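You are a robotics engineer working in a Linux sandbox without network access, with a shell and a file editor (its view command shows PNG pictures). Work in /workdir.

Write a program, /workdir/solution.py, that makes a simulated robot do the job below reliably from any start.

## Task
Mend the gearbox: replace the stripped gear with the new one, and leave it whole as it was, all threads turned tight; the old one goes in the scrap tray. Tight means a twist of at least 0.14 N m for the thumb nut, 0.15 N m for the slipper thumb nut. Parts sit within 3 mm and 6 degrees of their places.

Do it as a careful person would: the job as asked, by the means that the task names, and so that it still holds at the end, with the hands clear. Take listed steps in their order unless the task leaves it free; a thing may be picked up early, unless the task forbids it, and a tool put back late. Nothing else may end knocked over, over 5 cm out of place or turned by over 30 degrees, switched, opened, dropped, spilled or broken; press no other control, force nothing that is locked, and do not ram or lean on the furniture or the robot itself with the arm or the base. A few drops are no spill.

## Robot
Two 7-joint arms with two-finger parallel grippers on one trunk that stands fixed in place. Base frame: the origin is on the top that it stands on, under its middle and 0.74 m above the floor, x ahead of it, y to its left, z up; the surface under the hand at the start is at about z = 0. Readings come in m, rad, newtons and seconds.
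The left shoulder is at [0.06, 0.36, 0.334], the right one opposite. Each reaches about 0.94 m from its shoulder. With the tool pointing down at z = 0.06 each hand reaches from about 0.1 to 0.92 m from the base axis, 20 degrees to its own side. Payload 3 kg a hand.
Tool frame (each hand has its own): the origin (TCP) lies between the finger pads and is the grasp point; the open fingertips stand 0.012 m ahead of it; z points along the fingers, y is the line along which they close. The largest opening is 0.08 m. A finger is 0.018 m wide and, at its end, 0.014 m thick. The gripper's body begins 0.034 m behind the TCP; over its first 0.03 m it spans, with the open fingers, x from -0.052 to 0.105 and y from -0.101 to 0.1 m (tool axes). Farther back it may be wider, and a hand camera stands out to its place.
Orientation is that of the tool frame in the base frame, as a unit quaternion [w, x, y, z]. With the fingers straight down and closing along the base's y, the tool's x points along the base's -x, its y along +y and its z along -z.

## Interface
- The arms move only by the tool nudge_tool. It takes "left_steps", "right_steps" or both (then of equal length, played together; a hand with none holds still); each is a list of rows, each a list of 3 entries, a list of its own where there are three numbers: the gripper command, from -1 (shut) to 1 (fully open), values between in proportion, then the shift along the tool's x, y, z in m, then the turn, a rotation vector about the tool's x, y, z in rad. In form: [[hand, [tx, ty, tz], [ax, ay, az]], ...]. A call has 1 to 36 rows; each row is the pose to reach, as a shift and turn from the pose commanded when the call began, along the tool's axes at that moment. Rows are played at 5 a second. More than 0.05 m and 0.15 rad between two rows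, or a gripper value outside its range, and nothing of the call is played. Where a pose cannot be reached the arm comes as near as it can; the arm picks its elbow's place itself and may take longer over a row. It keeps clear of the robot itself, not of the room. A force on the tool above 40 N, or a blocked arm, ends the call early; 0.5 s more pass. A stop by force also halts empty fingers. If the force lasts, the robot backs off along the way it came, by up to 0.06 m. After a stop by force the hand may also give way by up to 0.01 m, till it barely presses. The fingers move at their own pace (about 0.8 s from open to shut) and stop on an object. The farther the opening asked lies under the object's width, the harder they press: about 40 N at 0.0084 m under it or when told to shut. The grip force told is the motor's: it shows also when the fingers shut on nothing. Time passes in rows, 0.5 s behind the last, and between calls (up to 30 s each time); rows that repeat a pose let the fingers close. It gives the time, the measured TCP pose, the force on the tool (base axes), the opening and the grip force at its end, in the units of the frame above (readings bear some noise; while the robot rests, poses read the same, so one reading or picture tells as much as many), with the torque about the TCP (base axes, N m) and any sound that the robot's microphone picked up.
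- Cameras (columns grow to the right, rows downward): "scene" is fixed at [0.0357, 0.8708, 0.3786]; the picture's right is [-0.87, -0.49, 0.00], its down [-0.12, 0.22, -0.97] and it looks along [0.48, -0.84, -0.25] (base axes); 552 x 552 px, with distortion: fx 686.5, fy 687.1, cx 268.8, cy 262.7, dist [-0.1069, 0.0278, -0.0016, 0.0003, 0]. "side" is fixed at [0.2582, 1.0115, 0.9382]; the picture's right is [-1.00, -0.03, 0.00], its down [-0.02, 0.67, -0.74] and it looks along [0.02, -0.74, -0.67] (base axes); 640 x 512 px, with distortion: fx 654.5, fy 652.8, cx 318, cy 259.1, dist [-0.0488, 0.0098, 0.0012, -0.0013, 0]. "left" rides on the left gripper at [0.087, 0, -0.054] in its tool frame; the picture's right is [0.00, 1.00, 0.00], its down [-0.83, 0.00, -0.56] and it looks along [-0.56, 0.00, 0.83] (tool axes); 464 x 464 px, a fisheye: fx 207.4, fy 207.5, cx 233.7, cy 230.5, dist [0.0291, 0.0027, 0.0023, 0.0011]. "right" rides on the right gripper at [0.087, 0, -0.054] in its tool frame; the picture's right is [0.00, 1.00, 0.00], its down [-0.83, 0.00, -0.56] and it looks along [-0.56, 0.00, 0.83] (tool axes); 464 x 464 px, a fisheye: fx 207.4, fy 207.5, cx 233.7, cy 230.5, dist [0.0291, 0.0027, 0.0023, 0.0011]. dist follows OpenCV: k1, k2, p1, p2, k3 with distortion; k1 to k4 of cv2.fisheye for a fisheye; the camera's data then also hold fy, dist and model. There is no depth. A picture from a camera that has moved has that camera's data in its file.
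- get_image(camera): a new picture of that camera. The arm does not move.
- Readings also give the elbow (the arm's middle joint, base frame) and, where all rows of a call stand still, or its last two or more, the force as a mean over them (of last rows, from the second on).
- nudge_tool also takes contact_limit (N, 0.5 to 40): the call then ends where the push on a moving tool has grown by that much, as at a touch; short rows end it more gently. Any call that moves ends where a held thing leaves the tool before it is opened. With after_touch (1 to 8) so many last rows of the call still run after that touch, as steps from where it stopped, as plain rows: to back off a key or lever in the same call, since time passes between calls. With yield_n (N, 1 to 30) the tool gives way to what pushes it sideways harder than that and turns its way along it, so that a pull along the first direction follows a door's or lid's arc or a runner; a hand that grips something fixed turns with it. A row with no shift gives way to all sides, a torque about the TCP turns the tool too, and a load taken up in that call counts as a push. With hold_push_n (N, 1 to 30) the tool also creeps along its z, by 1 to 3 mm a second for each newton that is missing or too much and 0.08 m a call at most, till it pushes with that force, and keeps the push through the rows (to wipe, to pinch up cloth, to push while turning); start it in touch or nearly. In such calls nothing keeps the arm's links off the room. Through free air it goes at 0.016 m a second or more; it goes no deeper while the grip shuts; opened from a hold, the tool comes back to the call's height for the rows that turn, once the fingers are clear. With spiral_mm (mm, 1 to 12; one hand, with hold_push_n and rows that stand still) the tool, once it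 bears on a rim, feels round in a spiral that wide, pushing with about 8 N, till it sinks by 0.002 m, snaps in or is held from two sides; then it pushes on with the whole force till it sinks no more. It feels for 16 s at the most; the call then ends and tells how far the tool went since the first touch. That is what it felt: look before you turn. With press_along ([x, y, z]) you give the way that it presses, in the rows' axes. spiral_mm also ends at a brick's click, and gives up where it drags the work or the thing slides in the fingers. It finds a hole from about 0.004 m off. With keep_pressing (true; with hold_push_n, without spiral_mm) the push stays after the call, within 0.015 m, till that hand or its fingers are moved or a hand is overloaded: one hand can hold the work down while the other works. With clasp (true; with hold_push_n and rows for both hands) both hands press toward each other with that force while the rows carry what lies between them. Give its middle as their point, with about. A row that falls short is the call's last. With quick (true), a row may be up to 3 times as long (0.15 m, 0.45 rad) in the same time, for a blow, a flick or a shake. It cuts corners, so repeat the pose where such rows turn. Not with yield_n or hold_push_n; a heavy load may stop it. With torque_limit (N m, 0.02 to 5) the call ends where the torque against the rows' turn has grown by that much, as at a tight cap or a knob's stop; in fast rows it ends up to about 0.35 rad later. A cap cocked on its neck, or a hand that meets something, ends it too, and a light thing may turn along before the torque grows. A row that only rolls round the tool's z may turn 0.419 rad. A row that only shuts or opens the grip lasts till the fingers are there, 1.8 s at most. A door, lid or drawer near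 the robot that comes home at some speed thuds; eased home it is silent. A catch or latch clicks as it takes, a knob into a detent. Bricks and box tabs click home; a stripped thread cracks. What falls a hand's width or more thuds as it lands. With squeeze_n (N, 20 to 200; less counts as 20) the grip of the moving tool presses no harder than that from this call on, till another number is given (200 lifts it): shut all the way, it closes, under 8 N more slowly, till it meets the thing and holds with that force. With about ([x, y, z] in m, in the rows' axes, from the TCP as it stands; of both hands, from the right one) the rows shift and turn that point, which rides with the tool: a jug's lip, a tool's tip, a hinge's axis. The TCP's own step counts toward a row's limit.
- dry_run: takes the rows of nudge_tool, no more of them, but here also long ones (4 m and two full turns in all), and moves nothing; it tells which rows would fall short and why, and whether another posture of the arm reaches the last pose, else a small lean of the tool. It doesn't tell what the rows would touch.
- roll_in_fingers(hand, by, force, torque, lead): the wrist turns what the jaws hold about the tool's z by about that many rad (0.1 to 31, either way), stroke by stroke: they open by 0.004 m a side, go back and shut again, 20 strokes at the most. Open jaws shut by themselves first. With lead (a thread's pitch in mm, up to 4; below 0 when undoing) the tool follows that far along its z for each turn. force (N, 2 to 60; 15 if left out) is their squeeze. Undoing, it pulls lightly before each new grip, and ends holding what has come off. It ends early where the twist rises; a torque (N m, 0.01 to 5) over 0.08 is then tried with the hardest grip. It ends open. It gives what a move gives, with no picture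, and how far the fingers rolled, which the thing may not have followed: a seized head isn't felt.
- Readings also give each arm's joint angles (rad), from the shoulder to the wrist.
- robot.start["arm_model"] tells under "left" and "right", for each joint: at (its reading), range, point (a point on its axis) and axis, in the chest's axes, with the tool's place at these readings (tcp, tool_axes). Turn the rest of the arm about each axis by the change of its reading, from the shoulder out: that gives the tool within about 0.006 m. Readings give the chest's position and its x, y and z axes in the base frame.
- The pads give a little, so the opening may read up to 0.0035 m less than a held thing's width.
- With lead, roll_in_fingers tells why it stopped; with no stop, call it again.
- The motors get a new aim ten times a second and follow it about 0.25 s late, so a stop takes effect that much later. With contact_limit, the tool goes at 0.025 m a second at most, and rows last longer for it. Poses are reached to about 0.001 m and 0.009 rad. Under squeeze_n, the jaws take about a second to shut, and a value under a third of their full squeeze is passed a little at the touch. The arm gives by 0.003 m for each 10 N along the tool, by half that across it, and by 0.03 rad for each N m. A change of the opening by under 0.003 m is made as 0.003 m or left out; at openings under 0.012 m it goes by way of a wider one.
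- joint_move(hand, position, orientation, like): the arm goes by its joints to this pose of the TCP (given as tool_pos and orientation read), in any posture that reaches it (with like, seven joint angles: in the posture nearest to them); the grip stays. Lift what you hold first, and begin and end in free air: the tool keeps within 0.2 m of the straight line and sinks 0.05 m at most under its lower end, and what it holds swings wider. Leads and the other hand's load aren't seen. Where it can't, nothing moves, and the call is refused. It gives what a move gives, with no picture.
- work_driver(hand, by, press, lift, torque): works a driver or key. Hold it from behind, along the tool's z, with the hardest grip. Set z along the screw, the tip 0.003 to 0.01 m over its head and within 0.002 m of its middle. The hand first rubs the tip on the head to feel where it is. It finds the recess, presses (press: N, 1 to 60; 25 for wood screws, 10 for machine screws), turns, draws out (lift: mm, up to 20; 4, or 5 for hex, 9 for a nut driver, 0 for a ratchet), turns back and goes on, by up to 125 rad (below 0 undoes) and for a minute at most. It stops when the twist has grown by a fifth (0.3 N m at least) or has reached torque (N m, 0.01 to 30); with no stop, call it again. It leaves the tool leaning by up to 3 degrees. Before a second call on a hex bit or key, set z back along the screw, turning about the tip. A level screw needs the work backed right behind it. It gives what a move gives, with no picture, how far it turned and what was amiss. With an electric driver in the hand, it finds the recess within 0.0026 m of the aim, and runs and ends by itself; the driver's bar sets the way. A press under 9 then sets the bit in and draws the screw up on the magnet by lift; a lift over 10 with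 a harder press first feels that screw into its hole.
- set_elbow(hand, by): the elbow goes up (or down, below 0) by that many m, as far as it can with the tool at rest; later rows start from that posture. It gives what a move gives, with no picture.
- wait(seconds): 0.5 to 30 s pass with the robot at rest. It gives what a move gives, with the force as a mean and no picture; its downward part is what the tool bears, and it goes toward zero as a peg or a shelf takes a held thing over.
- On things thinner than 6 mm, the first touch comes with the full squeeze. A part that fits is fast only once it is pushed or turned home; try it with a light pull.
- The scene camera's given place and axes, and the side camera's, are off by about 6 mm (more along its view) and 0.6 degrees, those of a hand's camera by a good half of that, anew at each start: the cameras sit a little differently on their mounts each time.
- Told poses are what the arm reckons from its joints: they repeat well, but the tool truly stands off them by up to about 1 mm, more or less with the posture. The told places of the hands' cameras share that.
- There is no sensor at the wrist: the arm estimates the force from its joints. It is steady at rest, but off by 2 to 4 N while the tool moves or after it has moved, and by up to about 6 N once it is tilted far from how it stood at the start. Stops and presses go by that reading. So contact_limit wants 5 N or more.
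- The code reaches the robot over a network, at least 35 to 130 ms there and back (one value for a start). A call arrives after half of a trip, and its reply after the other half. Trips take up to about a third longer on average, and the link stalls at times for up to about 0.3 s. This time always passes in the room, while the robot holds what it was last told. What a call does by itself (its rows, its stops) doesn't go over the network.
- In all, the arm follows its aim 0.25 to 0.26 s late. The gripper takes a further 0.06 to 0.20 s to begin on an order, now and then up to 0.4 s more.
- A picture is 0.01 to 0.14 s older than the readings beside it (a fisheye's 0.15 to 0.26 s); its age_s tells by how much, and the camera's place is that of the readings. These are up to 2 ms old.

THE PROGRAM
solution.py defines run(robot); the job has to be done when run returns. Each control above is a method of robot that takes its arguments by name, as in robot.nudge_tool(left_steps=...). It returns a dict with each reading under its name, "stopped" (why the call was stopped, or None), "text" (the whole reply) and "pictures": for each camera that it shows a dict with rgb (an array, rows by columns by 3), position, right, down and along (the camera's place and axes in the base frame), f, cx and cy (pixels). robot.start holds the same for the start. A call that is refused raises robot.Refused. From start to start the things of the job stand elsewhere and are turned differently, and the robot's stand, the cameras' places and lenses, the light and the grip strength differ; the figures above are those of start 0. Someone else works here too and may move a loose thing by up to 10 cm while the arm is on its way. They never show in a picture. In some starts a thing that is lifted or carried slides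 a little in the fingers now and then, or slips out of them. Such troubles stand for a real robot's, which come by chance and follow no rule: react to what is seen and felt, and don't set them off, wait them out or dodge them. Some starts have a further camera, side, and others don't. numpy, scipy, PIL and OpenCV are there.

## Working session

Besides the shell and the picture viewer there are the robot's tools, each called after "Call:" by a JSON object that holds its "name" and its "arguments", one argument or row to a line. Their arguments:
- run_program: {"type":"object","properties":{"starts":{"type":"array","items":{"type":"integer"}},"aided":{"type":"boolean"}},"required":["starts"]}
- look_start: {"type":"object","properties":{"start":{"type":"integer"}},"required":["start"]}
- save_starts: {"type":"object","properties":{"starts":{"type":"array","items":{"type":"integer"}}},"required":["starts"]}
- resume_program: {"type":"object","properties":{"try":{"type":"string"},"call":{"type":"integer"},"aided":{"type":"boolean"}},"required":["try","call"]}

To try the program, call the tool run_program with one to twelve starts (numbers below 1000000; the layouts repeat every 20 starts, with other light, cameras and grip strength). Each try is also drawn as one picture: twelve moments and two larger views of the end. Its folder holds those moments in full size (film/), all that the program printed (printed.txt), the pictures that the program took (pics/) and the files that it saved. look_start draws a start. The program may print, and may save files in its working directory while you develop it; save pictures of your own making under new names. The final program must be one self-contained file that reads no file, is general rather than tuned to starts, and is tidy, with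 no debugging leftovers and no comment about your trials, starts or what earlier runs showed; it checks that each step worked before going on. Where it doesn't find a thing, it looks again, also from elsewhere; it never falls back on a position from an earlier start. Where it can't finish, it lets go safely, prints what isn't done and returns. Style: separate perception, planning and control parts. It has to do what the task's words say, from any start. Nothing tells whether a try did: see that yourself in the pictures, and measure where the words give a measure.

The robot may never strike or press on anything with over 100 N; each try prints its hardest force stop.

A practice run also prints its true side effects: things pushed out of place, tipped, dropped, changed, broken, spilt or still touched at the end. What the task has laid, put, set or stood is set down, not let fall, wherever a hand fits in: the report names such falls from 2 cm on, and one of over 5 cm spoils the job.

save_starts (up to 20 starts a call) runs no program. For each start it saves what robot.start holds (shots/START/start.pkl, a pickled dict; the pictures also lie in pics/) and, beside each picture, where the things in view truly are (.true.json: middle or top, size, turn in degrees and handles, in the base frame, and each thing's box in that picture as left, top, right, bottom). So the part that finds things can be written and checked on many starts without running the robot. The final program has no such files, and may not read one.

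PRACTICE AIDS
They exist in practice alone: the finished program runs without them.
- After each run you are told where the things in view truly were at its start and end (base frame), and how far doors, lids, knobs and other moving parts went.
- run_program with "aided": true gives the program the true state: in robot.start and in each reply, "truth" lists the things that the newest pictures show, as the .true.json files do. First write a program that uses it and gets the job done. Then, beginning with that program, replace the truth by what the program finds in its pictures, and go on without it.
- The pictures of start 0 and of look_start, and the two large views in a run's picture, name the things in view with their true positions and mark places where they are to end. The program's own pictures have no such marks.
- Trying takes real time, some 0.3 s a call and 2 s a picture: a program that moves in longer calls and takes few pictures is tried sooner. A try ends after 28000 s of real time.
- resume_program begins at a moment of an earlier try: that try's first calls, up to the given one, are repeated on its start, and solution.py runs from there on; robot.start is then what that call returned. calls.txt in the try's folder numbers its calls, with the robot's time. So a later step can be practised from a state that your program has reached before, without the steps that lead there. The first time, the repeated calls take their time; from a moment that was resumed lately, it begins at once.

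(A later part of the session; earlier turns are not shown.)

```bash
            if self.arm.held:
                hidden |= view.silhouette(held_pose(self.arm.held, self.arm.aim), self.arm.held.prisms, grow=14)
            self.terrain.update(view, hidden)
        return view

    def look_from(self, aim):
        self.arm.travel(aim, settle=2)
        return self.look()

    def survey(self):
        for arm in (self.arm, self.left):
            arm.rise(0.36)
        self.left.travel(LEFT_PARKING)
        views = []
        for nudge in (0.0, 0.03, -0.03):
            self.arm.rise(0.3)
            views += [self.look_from(Aim(aim.position + [0, nudge, abs(nudge)], aim.yaw, aim.tilt)) for aim in survey_aims()]
            rough = find_gearbox(views)
            if rough is not None:
                close = calibration_aims(rough)
                self.arm.travel(close[0].at_height(0.3))
                views += [self.look_from(aim) for aim in close]
                self.gearbox = calibrate(self.camera, views, rough)
            if self.gearbox is not None:
                break
        else:
            raise Failure("the gearbox was not found")
        self.terrain = Terrain(views, self.gearbox)
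        for part in (self.new, self.tray):
            if not any(self.spot(part, view) for view in views):
                self.look_for(part)
        places = resting_places(self.terrain, COVER, self.gearbox, self.kept_free(), self.gearbox.yaw + np.pi / 2)
        self.cover_spot = held_pose(COVER, self.first_in_reach(places))

    def spot(self, part, view):
        """Look in this view for a part on the table, first where it was; note its place and say if it is there."""
        hidden = view.blind | view.silhouette(self.gearbox, HOLDER, grow=1)
        twins = [p.place for p in self.stack if p.kind is part.kind and p is not part and p.place is not None]

        def true(seen):
            return (seen.likeness > 0.68 and seen.apart > 0.87 and seen.on_table > 0.45 and seen.seen > 0.7
                    and all(np.linalg.norm(seen.pose.position - twin.position) > 0.012 for twin in twins))

        found = [] if part.place is None else [s for s in [sight(view, part.kind, part.place, hidden)] if true(s)]
        found = found or [s for s in search(view, part.kind, hidden) if true(s)]
        if found:
            self.moved(part, found[0].pose)
        return bool(found)

    def moved(self, part, place):
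        """Note that a part now rests here, or with None that it has left the table."""
        if part.place is not None:
            self.terrain.mark(part.kind, part.place, False)
        if place is not None:
            self.terrain.mark(part.kind, place, True)
        part.place = place

    def look_for(self, part):
        self.arm.rise()
        self.arm.travel(Aim(self.gearbox.at(z=0.3).position, self.arm.aim.yaw))
        for aim in survey_aims():
            if self.spot(part, self.look_from(aim)):
                self.arm.travel(Aim(self.gearbox.at(z=0.3).position, self.arm.aim.yaw))
                return
        raise Failure(f"the {part.name} was not found")

    def seat_of(self, part):
        return self.gearbox.at(y=part.station, z=part.seat)

    def shows_home(self, part, view):
        seen = sight(view, part.kind, self.seat_of(part), view.blind)
        return seen.likeness > 0.6 and np.linalg.norm(seen.pose.position - self.seat_of(part).position) < 0.004

    # ---- moving parts

    def first_in_reach(self, aims):
        for aim in aims:
            if self.arm.can_reach(aim):
                return aim
        raise Failure("no such place is in reach")

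    def kept_free(self):
        """The cells that are left free for the hand round the new gear and the tray, and for the cover."""
        wanted = [(self.new.place, NEW_GEAR, 0.018), (self.tray.place, TRAY, 0.004), (self.cover_spot, COVER, 0.0)]
        return sum(self.terrain.plan(pose, kind.prisms, margin) for pose, kind, margin in wanted if pose is not None) > 0

    def transfer(self, part, deliver):
        """Take a part from wherever it is and deliver it; after a mishap, find it again and start over."""
        for tries_left in range(TRIES, -1, -1):
            try:
                self.take_off(part) if part.home else self.pick_up(part)
                return deliver(part)
            except (Slipped, Blocked):
                if not tries_left:
                    raise
                self.recover(part)

    def recover(self, part):
        if self.arm.held:
            return self.set_aside(part)
        self.arm.open(open_width(part.kind))
        self.arm.rise()
        if part.place is None:
            part.home = self.shows_home(part, self.look_from(grip_aim(part.kind, self.seat_of(part))))
            if not part.home:
                self.look_for(part)

    def close_on(self, kind, aim):
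        """Come down over a part, the last of the way by feel."""
        self.arm.move(aim.raised(kind.height + 0.006))
        self.arm.move(aim, step=0.005, contact_limit=10)

    def take_off(self, part):
        kind = part.kind
        aim = grip_aim(kind, self.seat_of(part), self.gearbox.yaw + part.swing[0] if part.pitch else None)
        if part.pitch:
            aim = aim.raised(max(0.0, SHAFT_TOP - 0.034 - aim.position[2]))
        self.arm.grip = grip_command(open_width(kind))
        self.arm.travel(aim)
        self.close_on(kind, aim)
        self.arm.take(kind)
        if part.pitch:
            self.unscrew(part)
        self.arm.move(self.arm.aim.at_height(part.entry + kind.grip_height + 0.008), step=0.004, contact_limit=15)
        part.home = False
        self.arm.rise()

    def pick_up(self, part):
        kind, aim = part.kind, None
        for _ in range(TRIES):
            expected = part.place
            aim = self.first_in_reach(grasps(self.terrain, kind, expected, self.arm.aim.yaw))
            self.arm.grip = grip_command(open_width(kind))
            self.arm.travel(aim)
            self.arm.move(aim.at_height(LOOK_HEIGHT), settle=2)
            if not self.spot(part, self.look()):
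                self.look_for(part)
            elif np.linalg.norm(part.place.position - expected.position) < 0.006:
                break
        else:
            raise Failure(f"the {part.name} does not keep still")
        self.close_on(kind, grip_aim(kind, part.place, None if kind.period else aim.yaw))
        self.arm.take(kind)
        self.moved(part, None)
        self.arm.rise()

    def set_down(self, part, aim):
        self.arm.move(aim.raised(0.03))
        self.arm.glide(aim.raised(-0.0003), step=0.005, contact_limit=8)
        if self.arm.height > aim.position[2] + 0.012:
            raise Blocked(f"something is under the {part.name}")
        self.arm.open(open_width(part.kind))
        self.moved(part, held_pose(part.kind, aim))
        self.arm.rise()

    def set_aside(self, part):
        if part.kind is COVER:
            self.cover_spot = None
        for _ in range(TRIES):
            aim = self.first_in_reach(resting_places(self.terrain, part.kind, self.gearbox, self.kept_free(), self.arm.aim.yaw))
            self.look_from(aim)
            taken = self.terrain.loose & (self.terrain.plan(held_pose(part.kind, aim), part.kind.prisms, 0.004) > 0)
            if not taken.any() and hand_room(self.terrain.clearance(), aim, open_width(part.kind)) > 0:
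                return self.set_down(part, aim)
        raise Failure(f"there is no room for the {part.name}")

    def scrap(self, part):
        for _ in range(TRIES):
            expected = self.tray.place
            aim = self.first_in_reach(tray_aims(self.terrain, part.kind, expected, self.arm.aim.yaw))
            if not self.spot(self.tray, self.look_from(aim)):
                self.look_for(self.tray)
            elif np.linalg.norm(self.tray.place.position - expected.position) < 0.008:
                self.set_down(part, grip_aim(part.kind, self.tray.place.at(z=TRAY_FLOOR), aim.yaw))
                return
        raise Failure("the scrap tray does not keep still")

    def fit(self, part):
        kind = part.kind
        home = grip_aim(kind, self.seat_of(part), self.gearbox.yaw + part.swing[1] if part.pitch else None)
        entry = home.at_height(part.entry + kind.grip_height)
        deep_enough = entry.position[2] + 0.002 if part.pitch else home.position[2] + 0.004
        self.look_from(home)
        self.arm.move(entry.raised(0.008), step=0.02)
        for width in (3, 4, 6):
            self.arm.feel_in(6 if part.pitch else 9, width)
            if self.arm.height < deep_enough:
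                break
        else:
            raise Blocked(f"the {part.name} does not go home")
        if part.pitch:
            self.screw_down(part, home)
        self.arm.open(open_width(kind))
        part.home = True
        self.arm.rise(settle=2)
        if not self.shows_home(part, self.look()):
            raise Failure(f"the {part.name} is not in its place")

    # ---- threads

    def unscrew(self, part):
        """Undo the nut in the fingers, stroke by stroke, until it follows a light pull."""
        swing = part.swing[1] - part.swing[0]
        self.arm.roll(-swing, part.pitch, loaded=True)
        for stroke in range(1, int(14 * TURN / swing)):
            if stroke * swing > 4.5 * TURN and self.arm.comes_away():
                return
            self.arm.undo_stroke(swing, part.pitch, part.kind.width + 0.010)
            self.arm.check_hold()
        raise Failure(f"the {part.name} does not come off")

    def screw_down(self, part, home):
        """Start the nut on its thread and turn it until the fingers hold the twist that makes it tight."""
        swing, loose = part.swing[1] - part.swing[0], part.kind.width + 0.010
        self.arm.shut(NUT_SQUEEZE)
        self.arm.roll(swing, hold_push_n=4)
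        if self.arm.comes_away(0.0045):
            raise Blocked(f"the {part.name} does not take the thread")
        height = self.arm.height
        self.arm.open(loose)
        tight_strokes = 0
        for _ in range(int(12 * TURN / swing)):
            self.arm.move(Aim(np.array([*home.position[:2], height]), self.arm.aim.yaw))
            self.arm.roll(self.arm.aim.yaw - home.yaw)
            self.arm.shut(NUT_SQUEEZE)
            self.arm.roll(swing, part.pitch, loaded=True, torque_limit=0.4)
            tight_strokes += self.arm.twist_on_release(loose) > TIGHT
            if tight_strokes == 2:
                return
            height = max(height - part.pitch * swing / TURN, home.position[2] + 0.001, SHAFT_TOP - 0.034)
        raise Failure(f"the {part.name} does not come tight")

    # ---- the end

    def inspect(self):
        views = [self.look_from(aim) for aim in calibration_aims(self.gearbox)[2:]]
        for part in self.stack:
            if part.pitch and not any(self.shows_home(part, view) for view in views):
                raise Failure(f"the {part.name} is not in its place")

    def stand_clear(self):
        if self.arm.held:
            self.arm.glide(self.arm.aim.at_height(0.0), step=0.005, contact_limit=6)
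            self.arm.open(self.arm.opening + 0.012)
        self.arm.glide(self.arm.aim.at_height(max(self.arm.height, 0.22)))


def run(robot):
    job = Job(robot)
    steps = list(job.steps())
    for index, (_, step) in enumerate(steps):
        try:
            step()
        except (Failure, robot.Refused) as trouble:
            print(f"Stopped: {trouble}.")
            print("Not done: " + "; ".join(name for name, _ in steps[index:]) + ".")
            break
    else:
        print("The gearbox is mended and the stripped gear is in the scrap tray.")
    job.stand_clear()
E
sed -i 's/^from itertools import groupby/from functools import partial\nfrom itertools import groupby/' src/a_model.py
cat > dev/wrap.py <<'E'


# ---------------- development wrapper (not part of the final program)
import pickle as _pk, time as _tm, traceback as _tb
_LOG=open('log.txt','w'); _T0=_tm.time(); _ST={'n':0,'t':0,'truth':None,'tag':''}
def _log(*a): print(*a,file=_LOG,flush=True)
def _mm(v): return '('+','.join('%.1f'%(1e3*x) for x in v)+')'
class _Proxy:
    def __init__(s,r): s._r=r; s.start=r.start; s.Refused=r.Refused
    def __getattr__(s,name):
        f=getattr(s._r,name)
        def call(**kw):
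            r=f(**kw); _ST['n']+=1
            if name=='get_image':
                pic=dict(r['pictures'][kw['camera']]); a=_ST['job'].arm
                pic.update(tool_pos=a.reading['right_tool_pos'],tool_q=a.reading['right_orientation'],opening=a.opening,truth=r.get('truth'),mount=None if _ST['job'].camera is None else _ST['job'].camera.mount.copy(),held=next((k for k,v in globals().items() if v is a.held and k.isupper()),None) if a.held else None,tag=_ST['tag'])
                _pk.dump(pic,open('p%04d.pkl'%_ST['n'],'wb')); _ST['truth']=r.get('truth'); o=''
                if a.held and r.get('truth'):
                    for t in r['truth']:
                        if 'centre' in t and 'tilt' in t and np.linalg.norm(np.array(t['centre'])-a.pose.position)<0.03:
                            o+=' INHAND %s tool%s tilt %s yaw %s'%(t['name'],_mm((np.array(t['centre'])-a.pose.position)@pointing_down(a.aim.yaw)),t['tilt'],t['yaw'])
                _log('  %d pic'%_ST['n'],o)
            elif name=='dry_run':
                if 'every row' not in r['text']: _log('  %d dry'%_ST['n'],r['text'][:120])
            else:
                h='left' if 'left_steps' in kw else 'right'; _ST['t']=r['time']; w,x,y,z=r[h+'_orientation']; R=Rotation.from_quat([x,y,z,w]).as_matrix()
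                extra={k:v for k,v in r.items() if not k.startswith(('left','right','chest','stop')) and k not in('text','time','truth','pictures')}
                _log('  %d t%.1f'%(_ST['n'],r['time']),h[0],len(kw.get(h+'_steps',[])),_mm(r[h+'_tool_pos']),'y%.0f'%np.degrees(np.arctan2(-R[0,1],R[1,1])),'F',r[h+'_contact_force'],'Tz',r[h+'_wrist_torque'][2],'op %.1f'%(1e3*r[h+'_opening']),'g',r[h+'_grasp_force'],''.join(k[0] for k in kw if 'steps' not in k),('STOP '+r['stopped'][:150].replace('stopped in ','').replace('(right hand)','').split('; the comm')[0]) if r['stopped'] else '',extra or '')
            return r
        return call
def _trace(cls,name,result=False):
    f=getattr(cls,name)
    def g(self,*a,**k):
        tag=name+' '+' '.join(x.name for x in a if isinstance(x,Part))
        if not result: _ST['tag']=tag; _log('>',tag,'t%.0f'%_ST['t'],'real%.0f'%(_tm.time()-_T0))
        try: r=f(self,*a,**k)
        except Exception as e: _log('! ',tag,type(e).__name__,e); raise
        if result: _log('=',tag,r if not isinstance(r,float) else round(r,2))
        return r
    setattr(cls,name,g)
for _n in [n for n in 'survey look_for recover take_off pick_up set_aside set_down scrap fit unscrew screw_down inspect stand_clear right_up'.split() if hasattr(Job,n)]: _trace(Job,_n)
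for _n in ['spot','shows_home']: _trace(Job,_n,True)
for _n in ['comes_away','twist_on_release']: _trace(Arm,_n,True)
_sight=sight
def sight(view,kind,guess,hidden,*a,**k):
    s=_sight(view,kind,guess,hidden,*a,**k)
    if _ST['job'].terrain:
        near=[t for t in _ST['truth'] or [] if 'tilt' in t and np.linalg.norm(np.array(t['centre'])-s.pose.at(z=kind.height/2).position)<0.008]
        near.sort(key=lambda t:np.linalg.norm(np.array(t['centre'])-s.pose.at(z=kind.height/2).position))
        _log('    sight',_mm(s.pose.position),'y%.1f L%.2f A%.2f T%.2f S%.2f'%(np.degrees(s.pose.yaw),s.likeness,s.apart,s.on_table,s.seen),*['ERR %s %s tilt %s yaw %s'%(t['name'],_mm(s.pose.at(z=kind.height/2).position-t['centre']),t['tilt'],t['yaw']) for t in near[:1]])
    return s
_init=Job.__init__
def _i(self,robot): _init(self,robot); _ST['job']=self
Job.__init__=_i
_run=run
def run(robot):
    try: _run(_Proxy(robot))
    except Exception: _log(_tb.format_exc()); raise
    finally:
        j=_ST['job']
        if j.gearbox is not None: _log('gearbox',_mm(j.gearbox.position),np.degrees(j.gearbox.yaw),'mount',_mm(j.camera.mount))
        if j.terrain: _pk.dump((j.terrain.fixed,j.terrain.loose),open('terrain.pk','wb'))
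        _log('END t%.0f real%.0f'%(_ST['t'],_tm.time()-_T0))
E
cat > build.sh <<'E'
#!/bin/sh
cd /workdir; cat src/[a-e]_*.py > solution.py; [ "$1" = dev ] && cat dev/wrap.py >> solution.py; python3 -m py_compile solution.py
E
chmod +x build.sh; ./build.sh dev
cat >> dev/t_common.py <<'E'
def mkview(p,cam):
    q=p['tool_q']; return View(p,cam,Pose(np.array(p['tool_pos']),Rotation.from_quat([*q[1:],q[0]]).as_matrix()),p['opening'])
def terrain_image(T,marks=()):
    H=np.maximum(T.fixed,T.loose*T.LOW); im=cv2.applyColorMap((np.sqrt(H/0.3)*255).astype(np.uint8),cv2.COLORMAP_TURBO)[...,::-1].copy(); im[H==0]=(230,230,230)
    for m,c in marks: im[m>0]=c
    return im[::-1,::-1]
E
cat > dev/t5.py <<'E'
exec(open('/workdir/dev/t_common.py').read())
ims=[]
for st in [1,3,4,5,7,8,11,12]:
    P={n:load(f'013_start{st}/{n}') for n in 's0 s1 s2 s3 c0 c1 c2 c3'.split()}
    cam=Camera(P['s0']); V=[mkview(p,cam) for p in P.values()]
    G=calibrate(cam,V,find_gearbox(V[:4])); t0=time.time()
    class R: start={f'{s}_{k}':v for s in('left','right') for k,v in dict(orientation=[0,0,1,0],tool_pos=[.4,0,.3],opening=.08).items()}
    J=Job(R); J.gearbox=G; J.camera=cam; J.terrain=T=Terrain(V,G); t1=time.time()
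    for p in (J.new,J.tray): assert any(J.spot(p,v) for v in V)
    marks=[]; J.cover_spot=held_pose(COVER,resting_places(T,COVER,G,J.kept_free(),np.pi/2)[0]); o=[]; base=T.loose.copy()
    for p in J.stack:
        if p.kind is COVER: J.cover_spot=None
        a=resting_places(T,p.kind,G,J.kept_free(),np.pi/2 if not p.pitch else p.swing[1])[0]; o.append('%d/%.0f'%(np.degrees(a.yaw),1e3*hand_room(T.clearance(),a,open_width(p.kind))))
        J.moved(p,held_pose(p.kind,a)); marks.append((T.plan(p.place,p.kind.prisms),(255,0,255)))
    g=grasps(T,NEW_GEAR,J.new.place,1.5); cl=T.clearance(without=T.plan(J.new.place,NEW_GEAR.prisms,.007))
    print(st,'%.1f %.1f'%(t1-t0,time.time()-t1),*o,'gear',['%d/%.0f'%(np.degrees(a.yaw),1e3*hand_room(cl,a,.04)) for a in g[:3]])
    ims.append(terrain_image(T,marks))
grid(ims,4,s=2)
E
python3 dev/t5.py
```

```text
1 1.0 4.5 239/24 90/21 90/26 90/22 90/23 90/18 119/25 119/24 gear ['80/26', '95/23', '65/32']
3 1.0 4.5 239/22 119/26 90/28 90/23 90/27 239/23 150/26 90/25 gear ['185/-6', '170/-10', '200/-14']
4 1.0 4.1 239/21 0/26 119/26 90/26 90/22 239/26 119/14 59/18 gear ['80/2', '245/7', '65/2']
5 1.0 4.4 239/22 0/26 90/21 90/24 119/24 239/21 119/22 119/22 gear ['155/22', '170/21', '140/18']
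7 1.0 4.6 239/22 90/26 90/22 90/22 90/20 239/22 150/30 119/22 gear ['20/2', '5/2', '-10/2']
8 1.0 4.1 239/26 0/22 0/23 0/21 29/22 180/22 150/26 75/30 gear ['155/9', '-10/7', '140/4']
11 1.0 4.7 239/22 90/22 90/30 90/29 90/25 180/23 119/29 119/22 gear ['155/-8', '215/-6', '140/-10']
12 1.0 4.7 239/22 90/22 90/22 90/26 90/22 239/22 150/26 119/22 gear ['170/10', '50/6', '20/6']
```

View /workdir/t1.png

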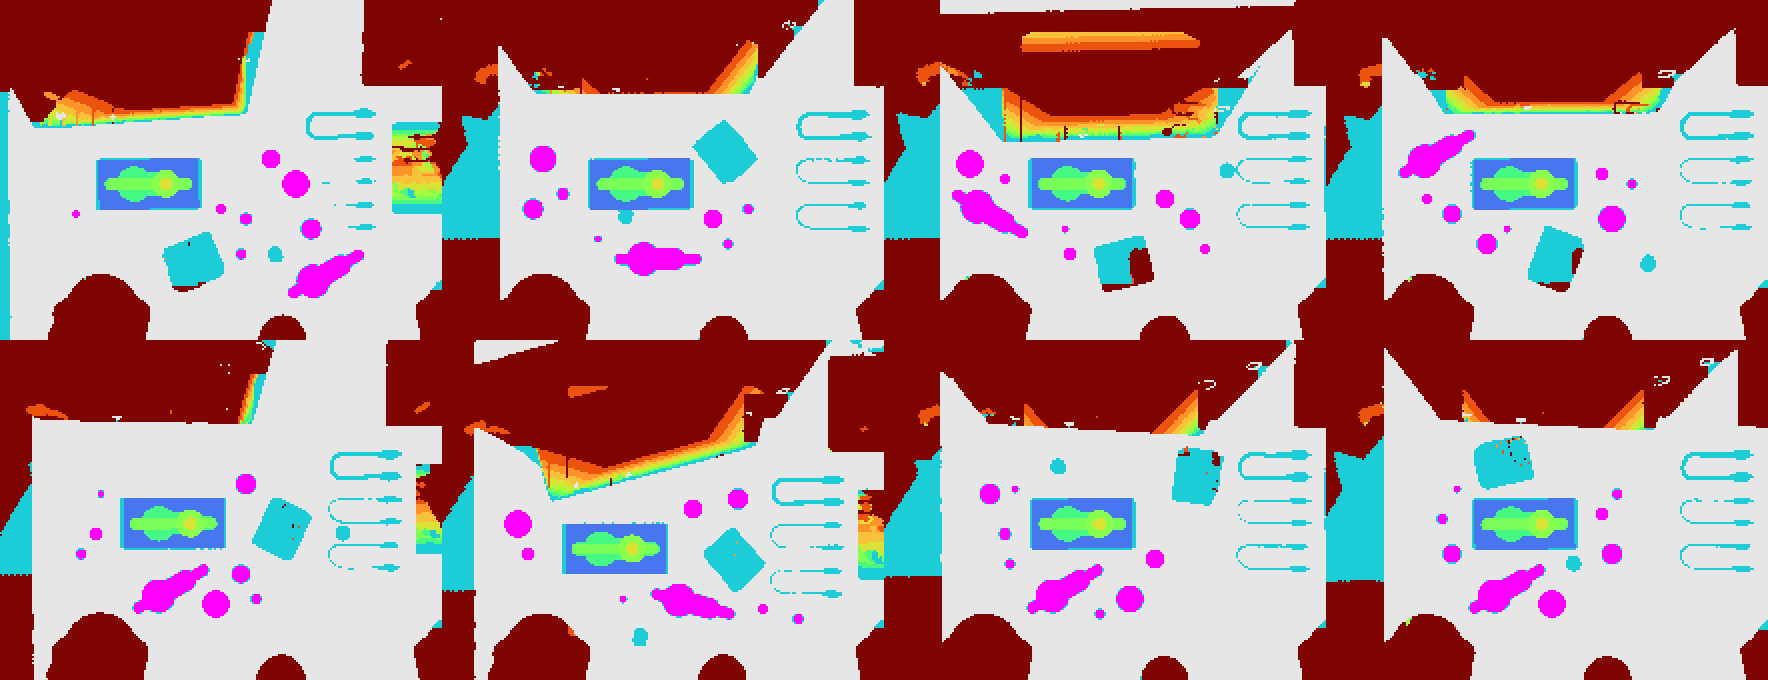

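```bash
cd /workdir && ls && wc -l src/*.py && cat src/a_model.py
```

```text
__pycache__
build.sh
dev
lay.py
m_scene.png
m_side.png
mont.py
pics
runs
shots
solution.py
src
start0
t1.png
t2.png
  182 src/a_model.py
  418 src/b_percept.py
  114 src/c_plan.py
  176 src/d_control.py
  298 src/e_job.py
 1188 total
"""Mend the gearbox: strip it down, swap the idler gear, scrap the old one and build it up again.

The right arm does the work and looks through its own hand camera; the left arm stands aside.
The file has five parts: the model of the things, perception, planning, control and the job.
Lengths are in metres and angles in radians.
"""
from dataclasses import dataclass, field
from functools import partial
from itertools import groupby

import cv2
import numpy as np
from scipy import ndimage, optimize
from scipy.spatial.transform import Rotation

TURN = 2 * np.pi
UP = np.array([0.0, 0.0, 1.0])
WORK_AREA = ((0.0, 0.68), (-0.32, 0.56))        # x and y ranges of the table that is mapped


class Failure(Exception):
    """A step that could not be done."""


def spin(yaw):
    return Rotation.from_euler("z", yaw).as_matrix()


def wrap(angle, period=TURN):
    return (angle + period / 2) % period - period / 2


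# ======================================================================================
# Model of the things
# ======================================================================================

@dataclass(frozen=True)
class Prism:
    """An upright cylinder, drawn out over a rectangle (x0, y0, x1, y1), with its paints."""
    low: float
    high: float
    radius: float
    face: str
    wall: str = None
    core: tuple = (0.0, 0.0, 0.0, 0.0)


def disc(z, radius, paint, y=0.0):
    """A round mark on a level face."""
    return Prism(z, z, radius, paint, core=(0.0, y, 0.0, y))


def bore(height, radius):
    """A hole as it shows on the top and on the bottom."""
    return disc(height + 2e-5, radius, "hole"), disc(-2e-5, radius, "hole")


@dataclass(frozen=True)
class Kind:
    """What a thing looks like and how it is held. Its origin is the middle of its foot."""
    prisms: tuple
    width: float            # across the grip
    height: float
    grip_height: float = 0.0135     # of the TCP over the foot
    grip_y: float = 0.0
    tilt: float = 0.0       # lean of the hand that keeps its body off the slipper shaft
    play: float = 0.008     # room on each side between the thing and the open fingers
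    period: float = 0.0     # least turn after which it looks the same; 0 for round things

    @property
    def reach(self):
        return max(np.hypot(max(-p.core[0], p.core[2]), max(-p.core[1], p.core[3])) + p.radius
                   for p in self.prisms)


def gear_kind(paint, wall):
    prisms = (Prism(0, 0.014, 0.0127, paint, wall), Prism(0.014, 0.017, 0.006, paint), *bore(0.017, 0.0028))
    return Kind(prisms, 0.027, 0.017, grip_height=0.0195, tilt=np.radians(15), play=0.0065)


STUD_Y, SHAFT_Y, IDLER_Y, DIFFERENTIAL_Y = 0.075, -0.034, -0.011, 0.029
SHAFT_TOP = 0.098

SLIPPER_NUT = Kind((Prism(0, 0.014, 0.012, "red"), *bore(0.014, 0.003)), 0.024, 0.014)
THUMB_NUT = Kind((Prism(0, 0.014, 0.010, "blue"), *bore(0.014, 0.0025)), 0.020, 0.014)
SPRING = Kind((Prism(0, 0.014, 0.007, "green"), disc(0.01402, 0.004, "any"), disc(-2e-5, 0.004, "any")),
              0.014, 0.014)
PRESSURE_PLATE = Kind((Prism(0, 0.005, 0.018, "orange"), Prism(0.005, 0.010, 0.010, "orange"),
                       *bore(0.010, 0.003)), 0.036, 0.010)
SPUR_GEAR = Kind((Prism(0, 0.008, 0.0267, "grey", "shade"), *bore(0.008, 0.003)), 0.055, 0.008)
INNER_PLATE = Kind((Prism(0, 0.005, 0.008, "grey", "any"), Prism(0.005, 0.010, 0.020, "grey", "any"),
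                    disc(0.01001, 0.0188, "brown"), disc(0.010015, 0.0108, "grey"), *bore(0.010, 0.003)),
                   0.040, 0.010, grip_height=0.019)
OLD_GEAR = gear_kind("brown", "brown")
NEW_GEAR = gear_kind("white", "shade")
COVER = Kind((Prism(0, 0.022, 0.011, "black", core=(0, -STUD_Y, 0, STUD_Y)),
              Prism(0, 0.022, 0.0206, "black", core=(0, SHAFT_Y, 0, DIFFERENTIAL_Y)),
              Prism(0, 0.022, 0.033, "black", core=(0, DIFFERENTIAL_Y, 0, DIFFERENTIAL_Y)),
              disc(0.02201, 0.008, "grey", SHAFT_Y), disc(0.02202, 0.004, "any", SHAFT_Y),
              disc(0.02201, 0.011, "grey", DIFFERENTIAL_Y), disc(0.02202, 0.0065, "any", DIFFERENTIAL_Y)),
             0.0413, 0.022, grip_height=0.0195, grip_y=-0.008, tilt=np.radians(15), play=0.0075, period=TURN)
TRAY = Kind((Prism(0, 0.022, 0.006, "red", core=(-0.034, -0.044, 0.034, 0.044)),), 0.08, 0.022, period=np.pi)
TRAY_FLOOR = 0.004

# The holder with the housing, which is fixed to the table; its y axis runs from stud to stud.
HOLDER = (Prism(0, 0.006, 0.002, "any", core=(-0.048, -0.098, 0.048, 0.098)),
          *(Prism(0.006, 0.048, p.radius + 0.002, "any", core=p.core) for p in COVER.prisms[:3]),
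          Prism(0.048, 0.066, 0.028, "any", core=(0, SHAFT_Y, 0, SHAFT_Y)),
          Prism(0.066, 0.104, 0.013, "any", core=(0, SHAFT_Y, 0, SHAFT_Y)),
          Prism(0.048, 0.062, 0.011, "any", core=(0, -STUD_Y, 0, STUD_Y)))


def finger_prisms(opening):
    """The two fingers in the tool frame."""
    return [Prism(low, high, 0.003, "any", core=(-0.008, min(near, far), 0.008, max(near, far)))
            for side in (-1, 1) for low, high, inner, outer in ((-0.012, 0.014, 0.001, 0.018), (-0.036, -0.004, 0.008, 0.03))
            for near, far in [(side * (opening / 2 + inner), side * (opening / 2 + outer))]]


def hand_points(opening):
    """Points on the outside of the hand, its camera and the wrist, in the tool frame."""
    fingers = [(x, side * (opening / 2 + out), z) for x in (-0.009, 0.009) for side in (-1, 1)
               for out, z in ((0.0, 0.012), (0.014, 0.012), (0.018, -0.008), (0.026, -0.024))]
    body = [(x, y, z) for x in (-0.023, 0.023) for y in np.linspace(-0.1, 0.1, 11) for z in (-0.034, -0.09)]
    box = [(-0.052, y, z) for y in (-0.025, 0.0, 0.025) for z in (-0.045, -0.08)]
    camera = [(x, y, -0.04) for x in (0.07, 0.088, 0.105) for y in (-0.02, 0.0, 0.02)]
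    wrist = [(0.06 * np.cos(a), 0.06 * np.sin(a), -0.16) for a in np.arange(8) * TURN / 8]
    return np.array(fingers + body + box + camera + wrist)


def pointing_down(yaw, tilt=0.0):
    """The tool's axes. At yaw 0 the fingers close along y; a tilt raises the camera's side."""
    return spin(yaw) @ np.diag([-1.0, 1.0, -1.0]) @ Rotation.from_euler("y", tilt).as_matrix()


@dataclass
class Pose:
    position: np.ndarray
    rotation: np.ndarray = field(default_factory=lambda: np.eye(3))

    @classmethod
    def flat(cls, x, y, z=0.0, yaw=0.0):
        return cls(np.array([x, y, z], float), spin(yaw))

    @property
    def yaw(self):
        return np.arctan2(-self.rotation[0, 1], self.rotation[1, 1])

    def at(self, x=0.0, y=0.0, z=0.0):
        return Pose(self.position + self.rotation @ [x, y, z], self.rotation)

    def local(self, points):
        return (points - self.position) @ self.rotation


@dataclass
class Part:
    """A part of the gearbox, its place there, and where it is now."""
    name: str
    kind: Kind
    station: float          # along the gearbox
    seat: float             # height of its foot when it is home
    entry: float            # height of its foot where it first meets its post
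    pitch: float = 0.0      # of its thread, if it is a nut
    swing: tuple = ()       # yaws, from the gearbox's, between which the hand turns it
    home: bool = True
    place: Pose = None      # where it was last seen or put while it is off the gearbox


def gearbox_parts():
    """The parts over the idler, in the order in which they come off."""
    wide, narrow = np.radians([0, 250]), np.radians([38, 142])
    return [Part("slipper thumb nut", SLIPPER_NUT, SHAFT_Y, 0.090, SHAFT_TOP, 0.001, wide),
            Part("slipper spring", SPRING, SHAFT_Y, 0.076, SHAFT_TOP),
            Part("pressure plate", PRESSURE_PLATE, SHAFT_Y, 0.066, SHAFT_TOP),
            Part("spur gear", SPUR_GEAR, SHAFT_Y, 0.058, SHAFT_TOP),
            Part("inner slipper plate", INNER_PLATE, SHAFT_Y, 0.048, SHAFT_TOP),
            Part("thumb nut by the differential", THUMB_NUT, STUD_Y, 0.048, 0.055, 0.0008, wide),
            Part("thumb nut by the slipper", THUMB_NUT, -STUD_Y, 0.048, 0.055, 0.0008, narrow),
            Part("gear cover", COVER, 0.0, 0.026, 0.084)]
```

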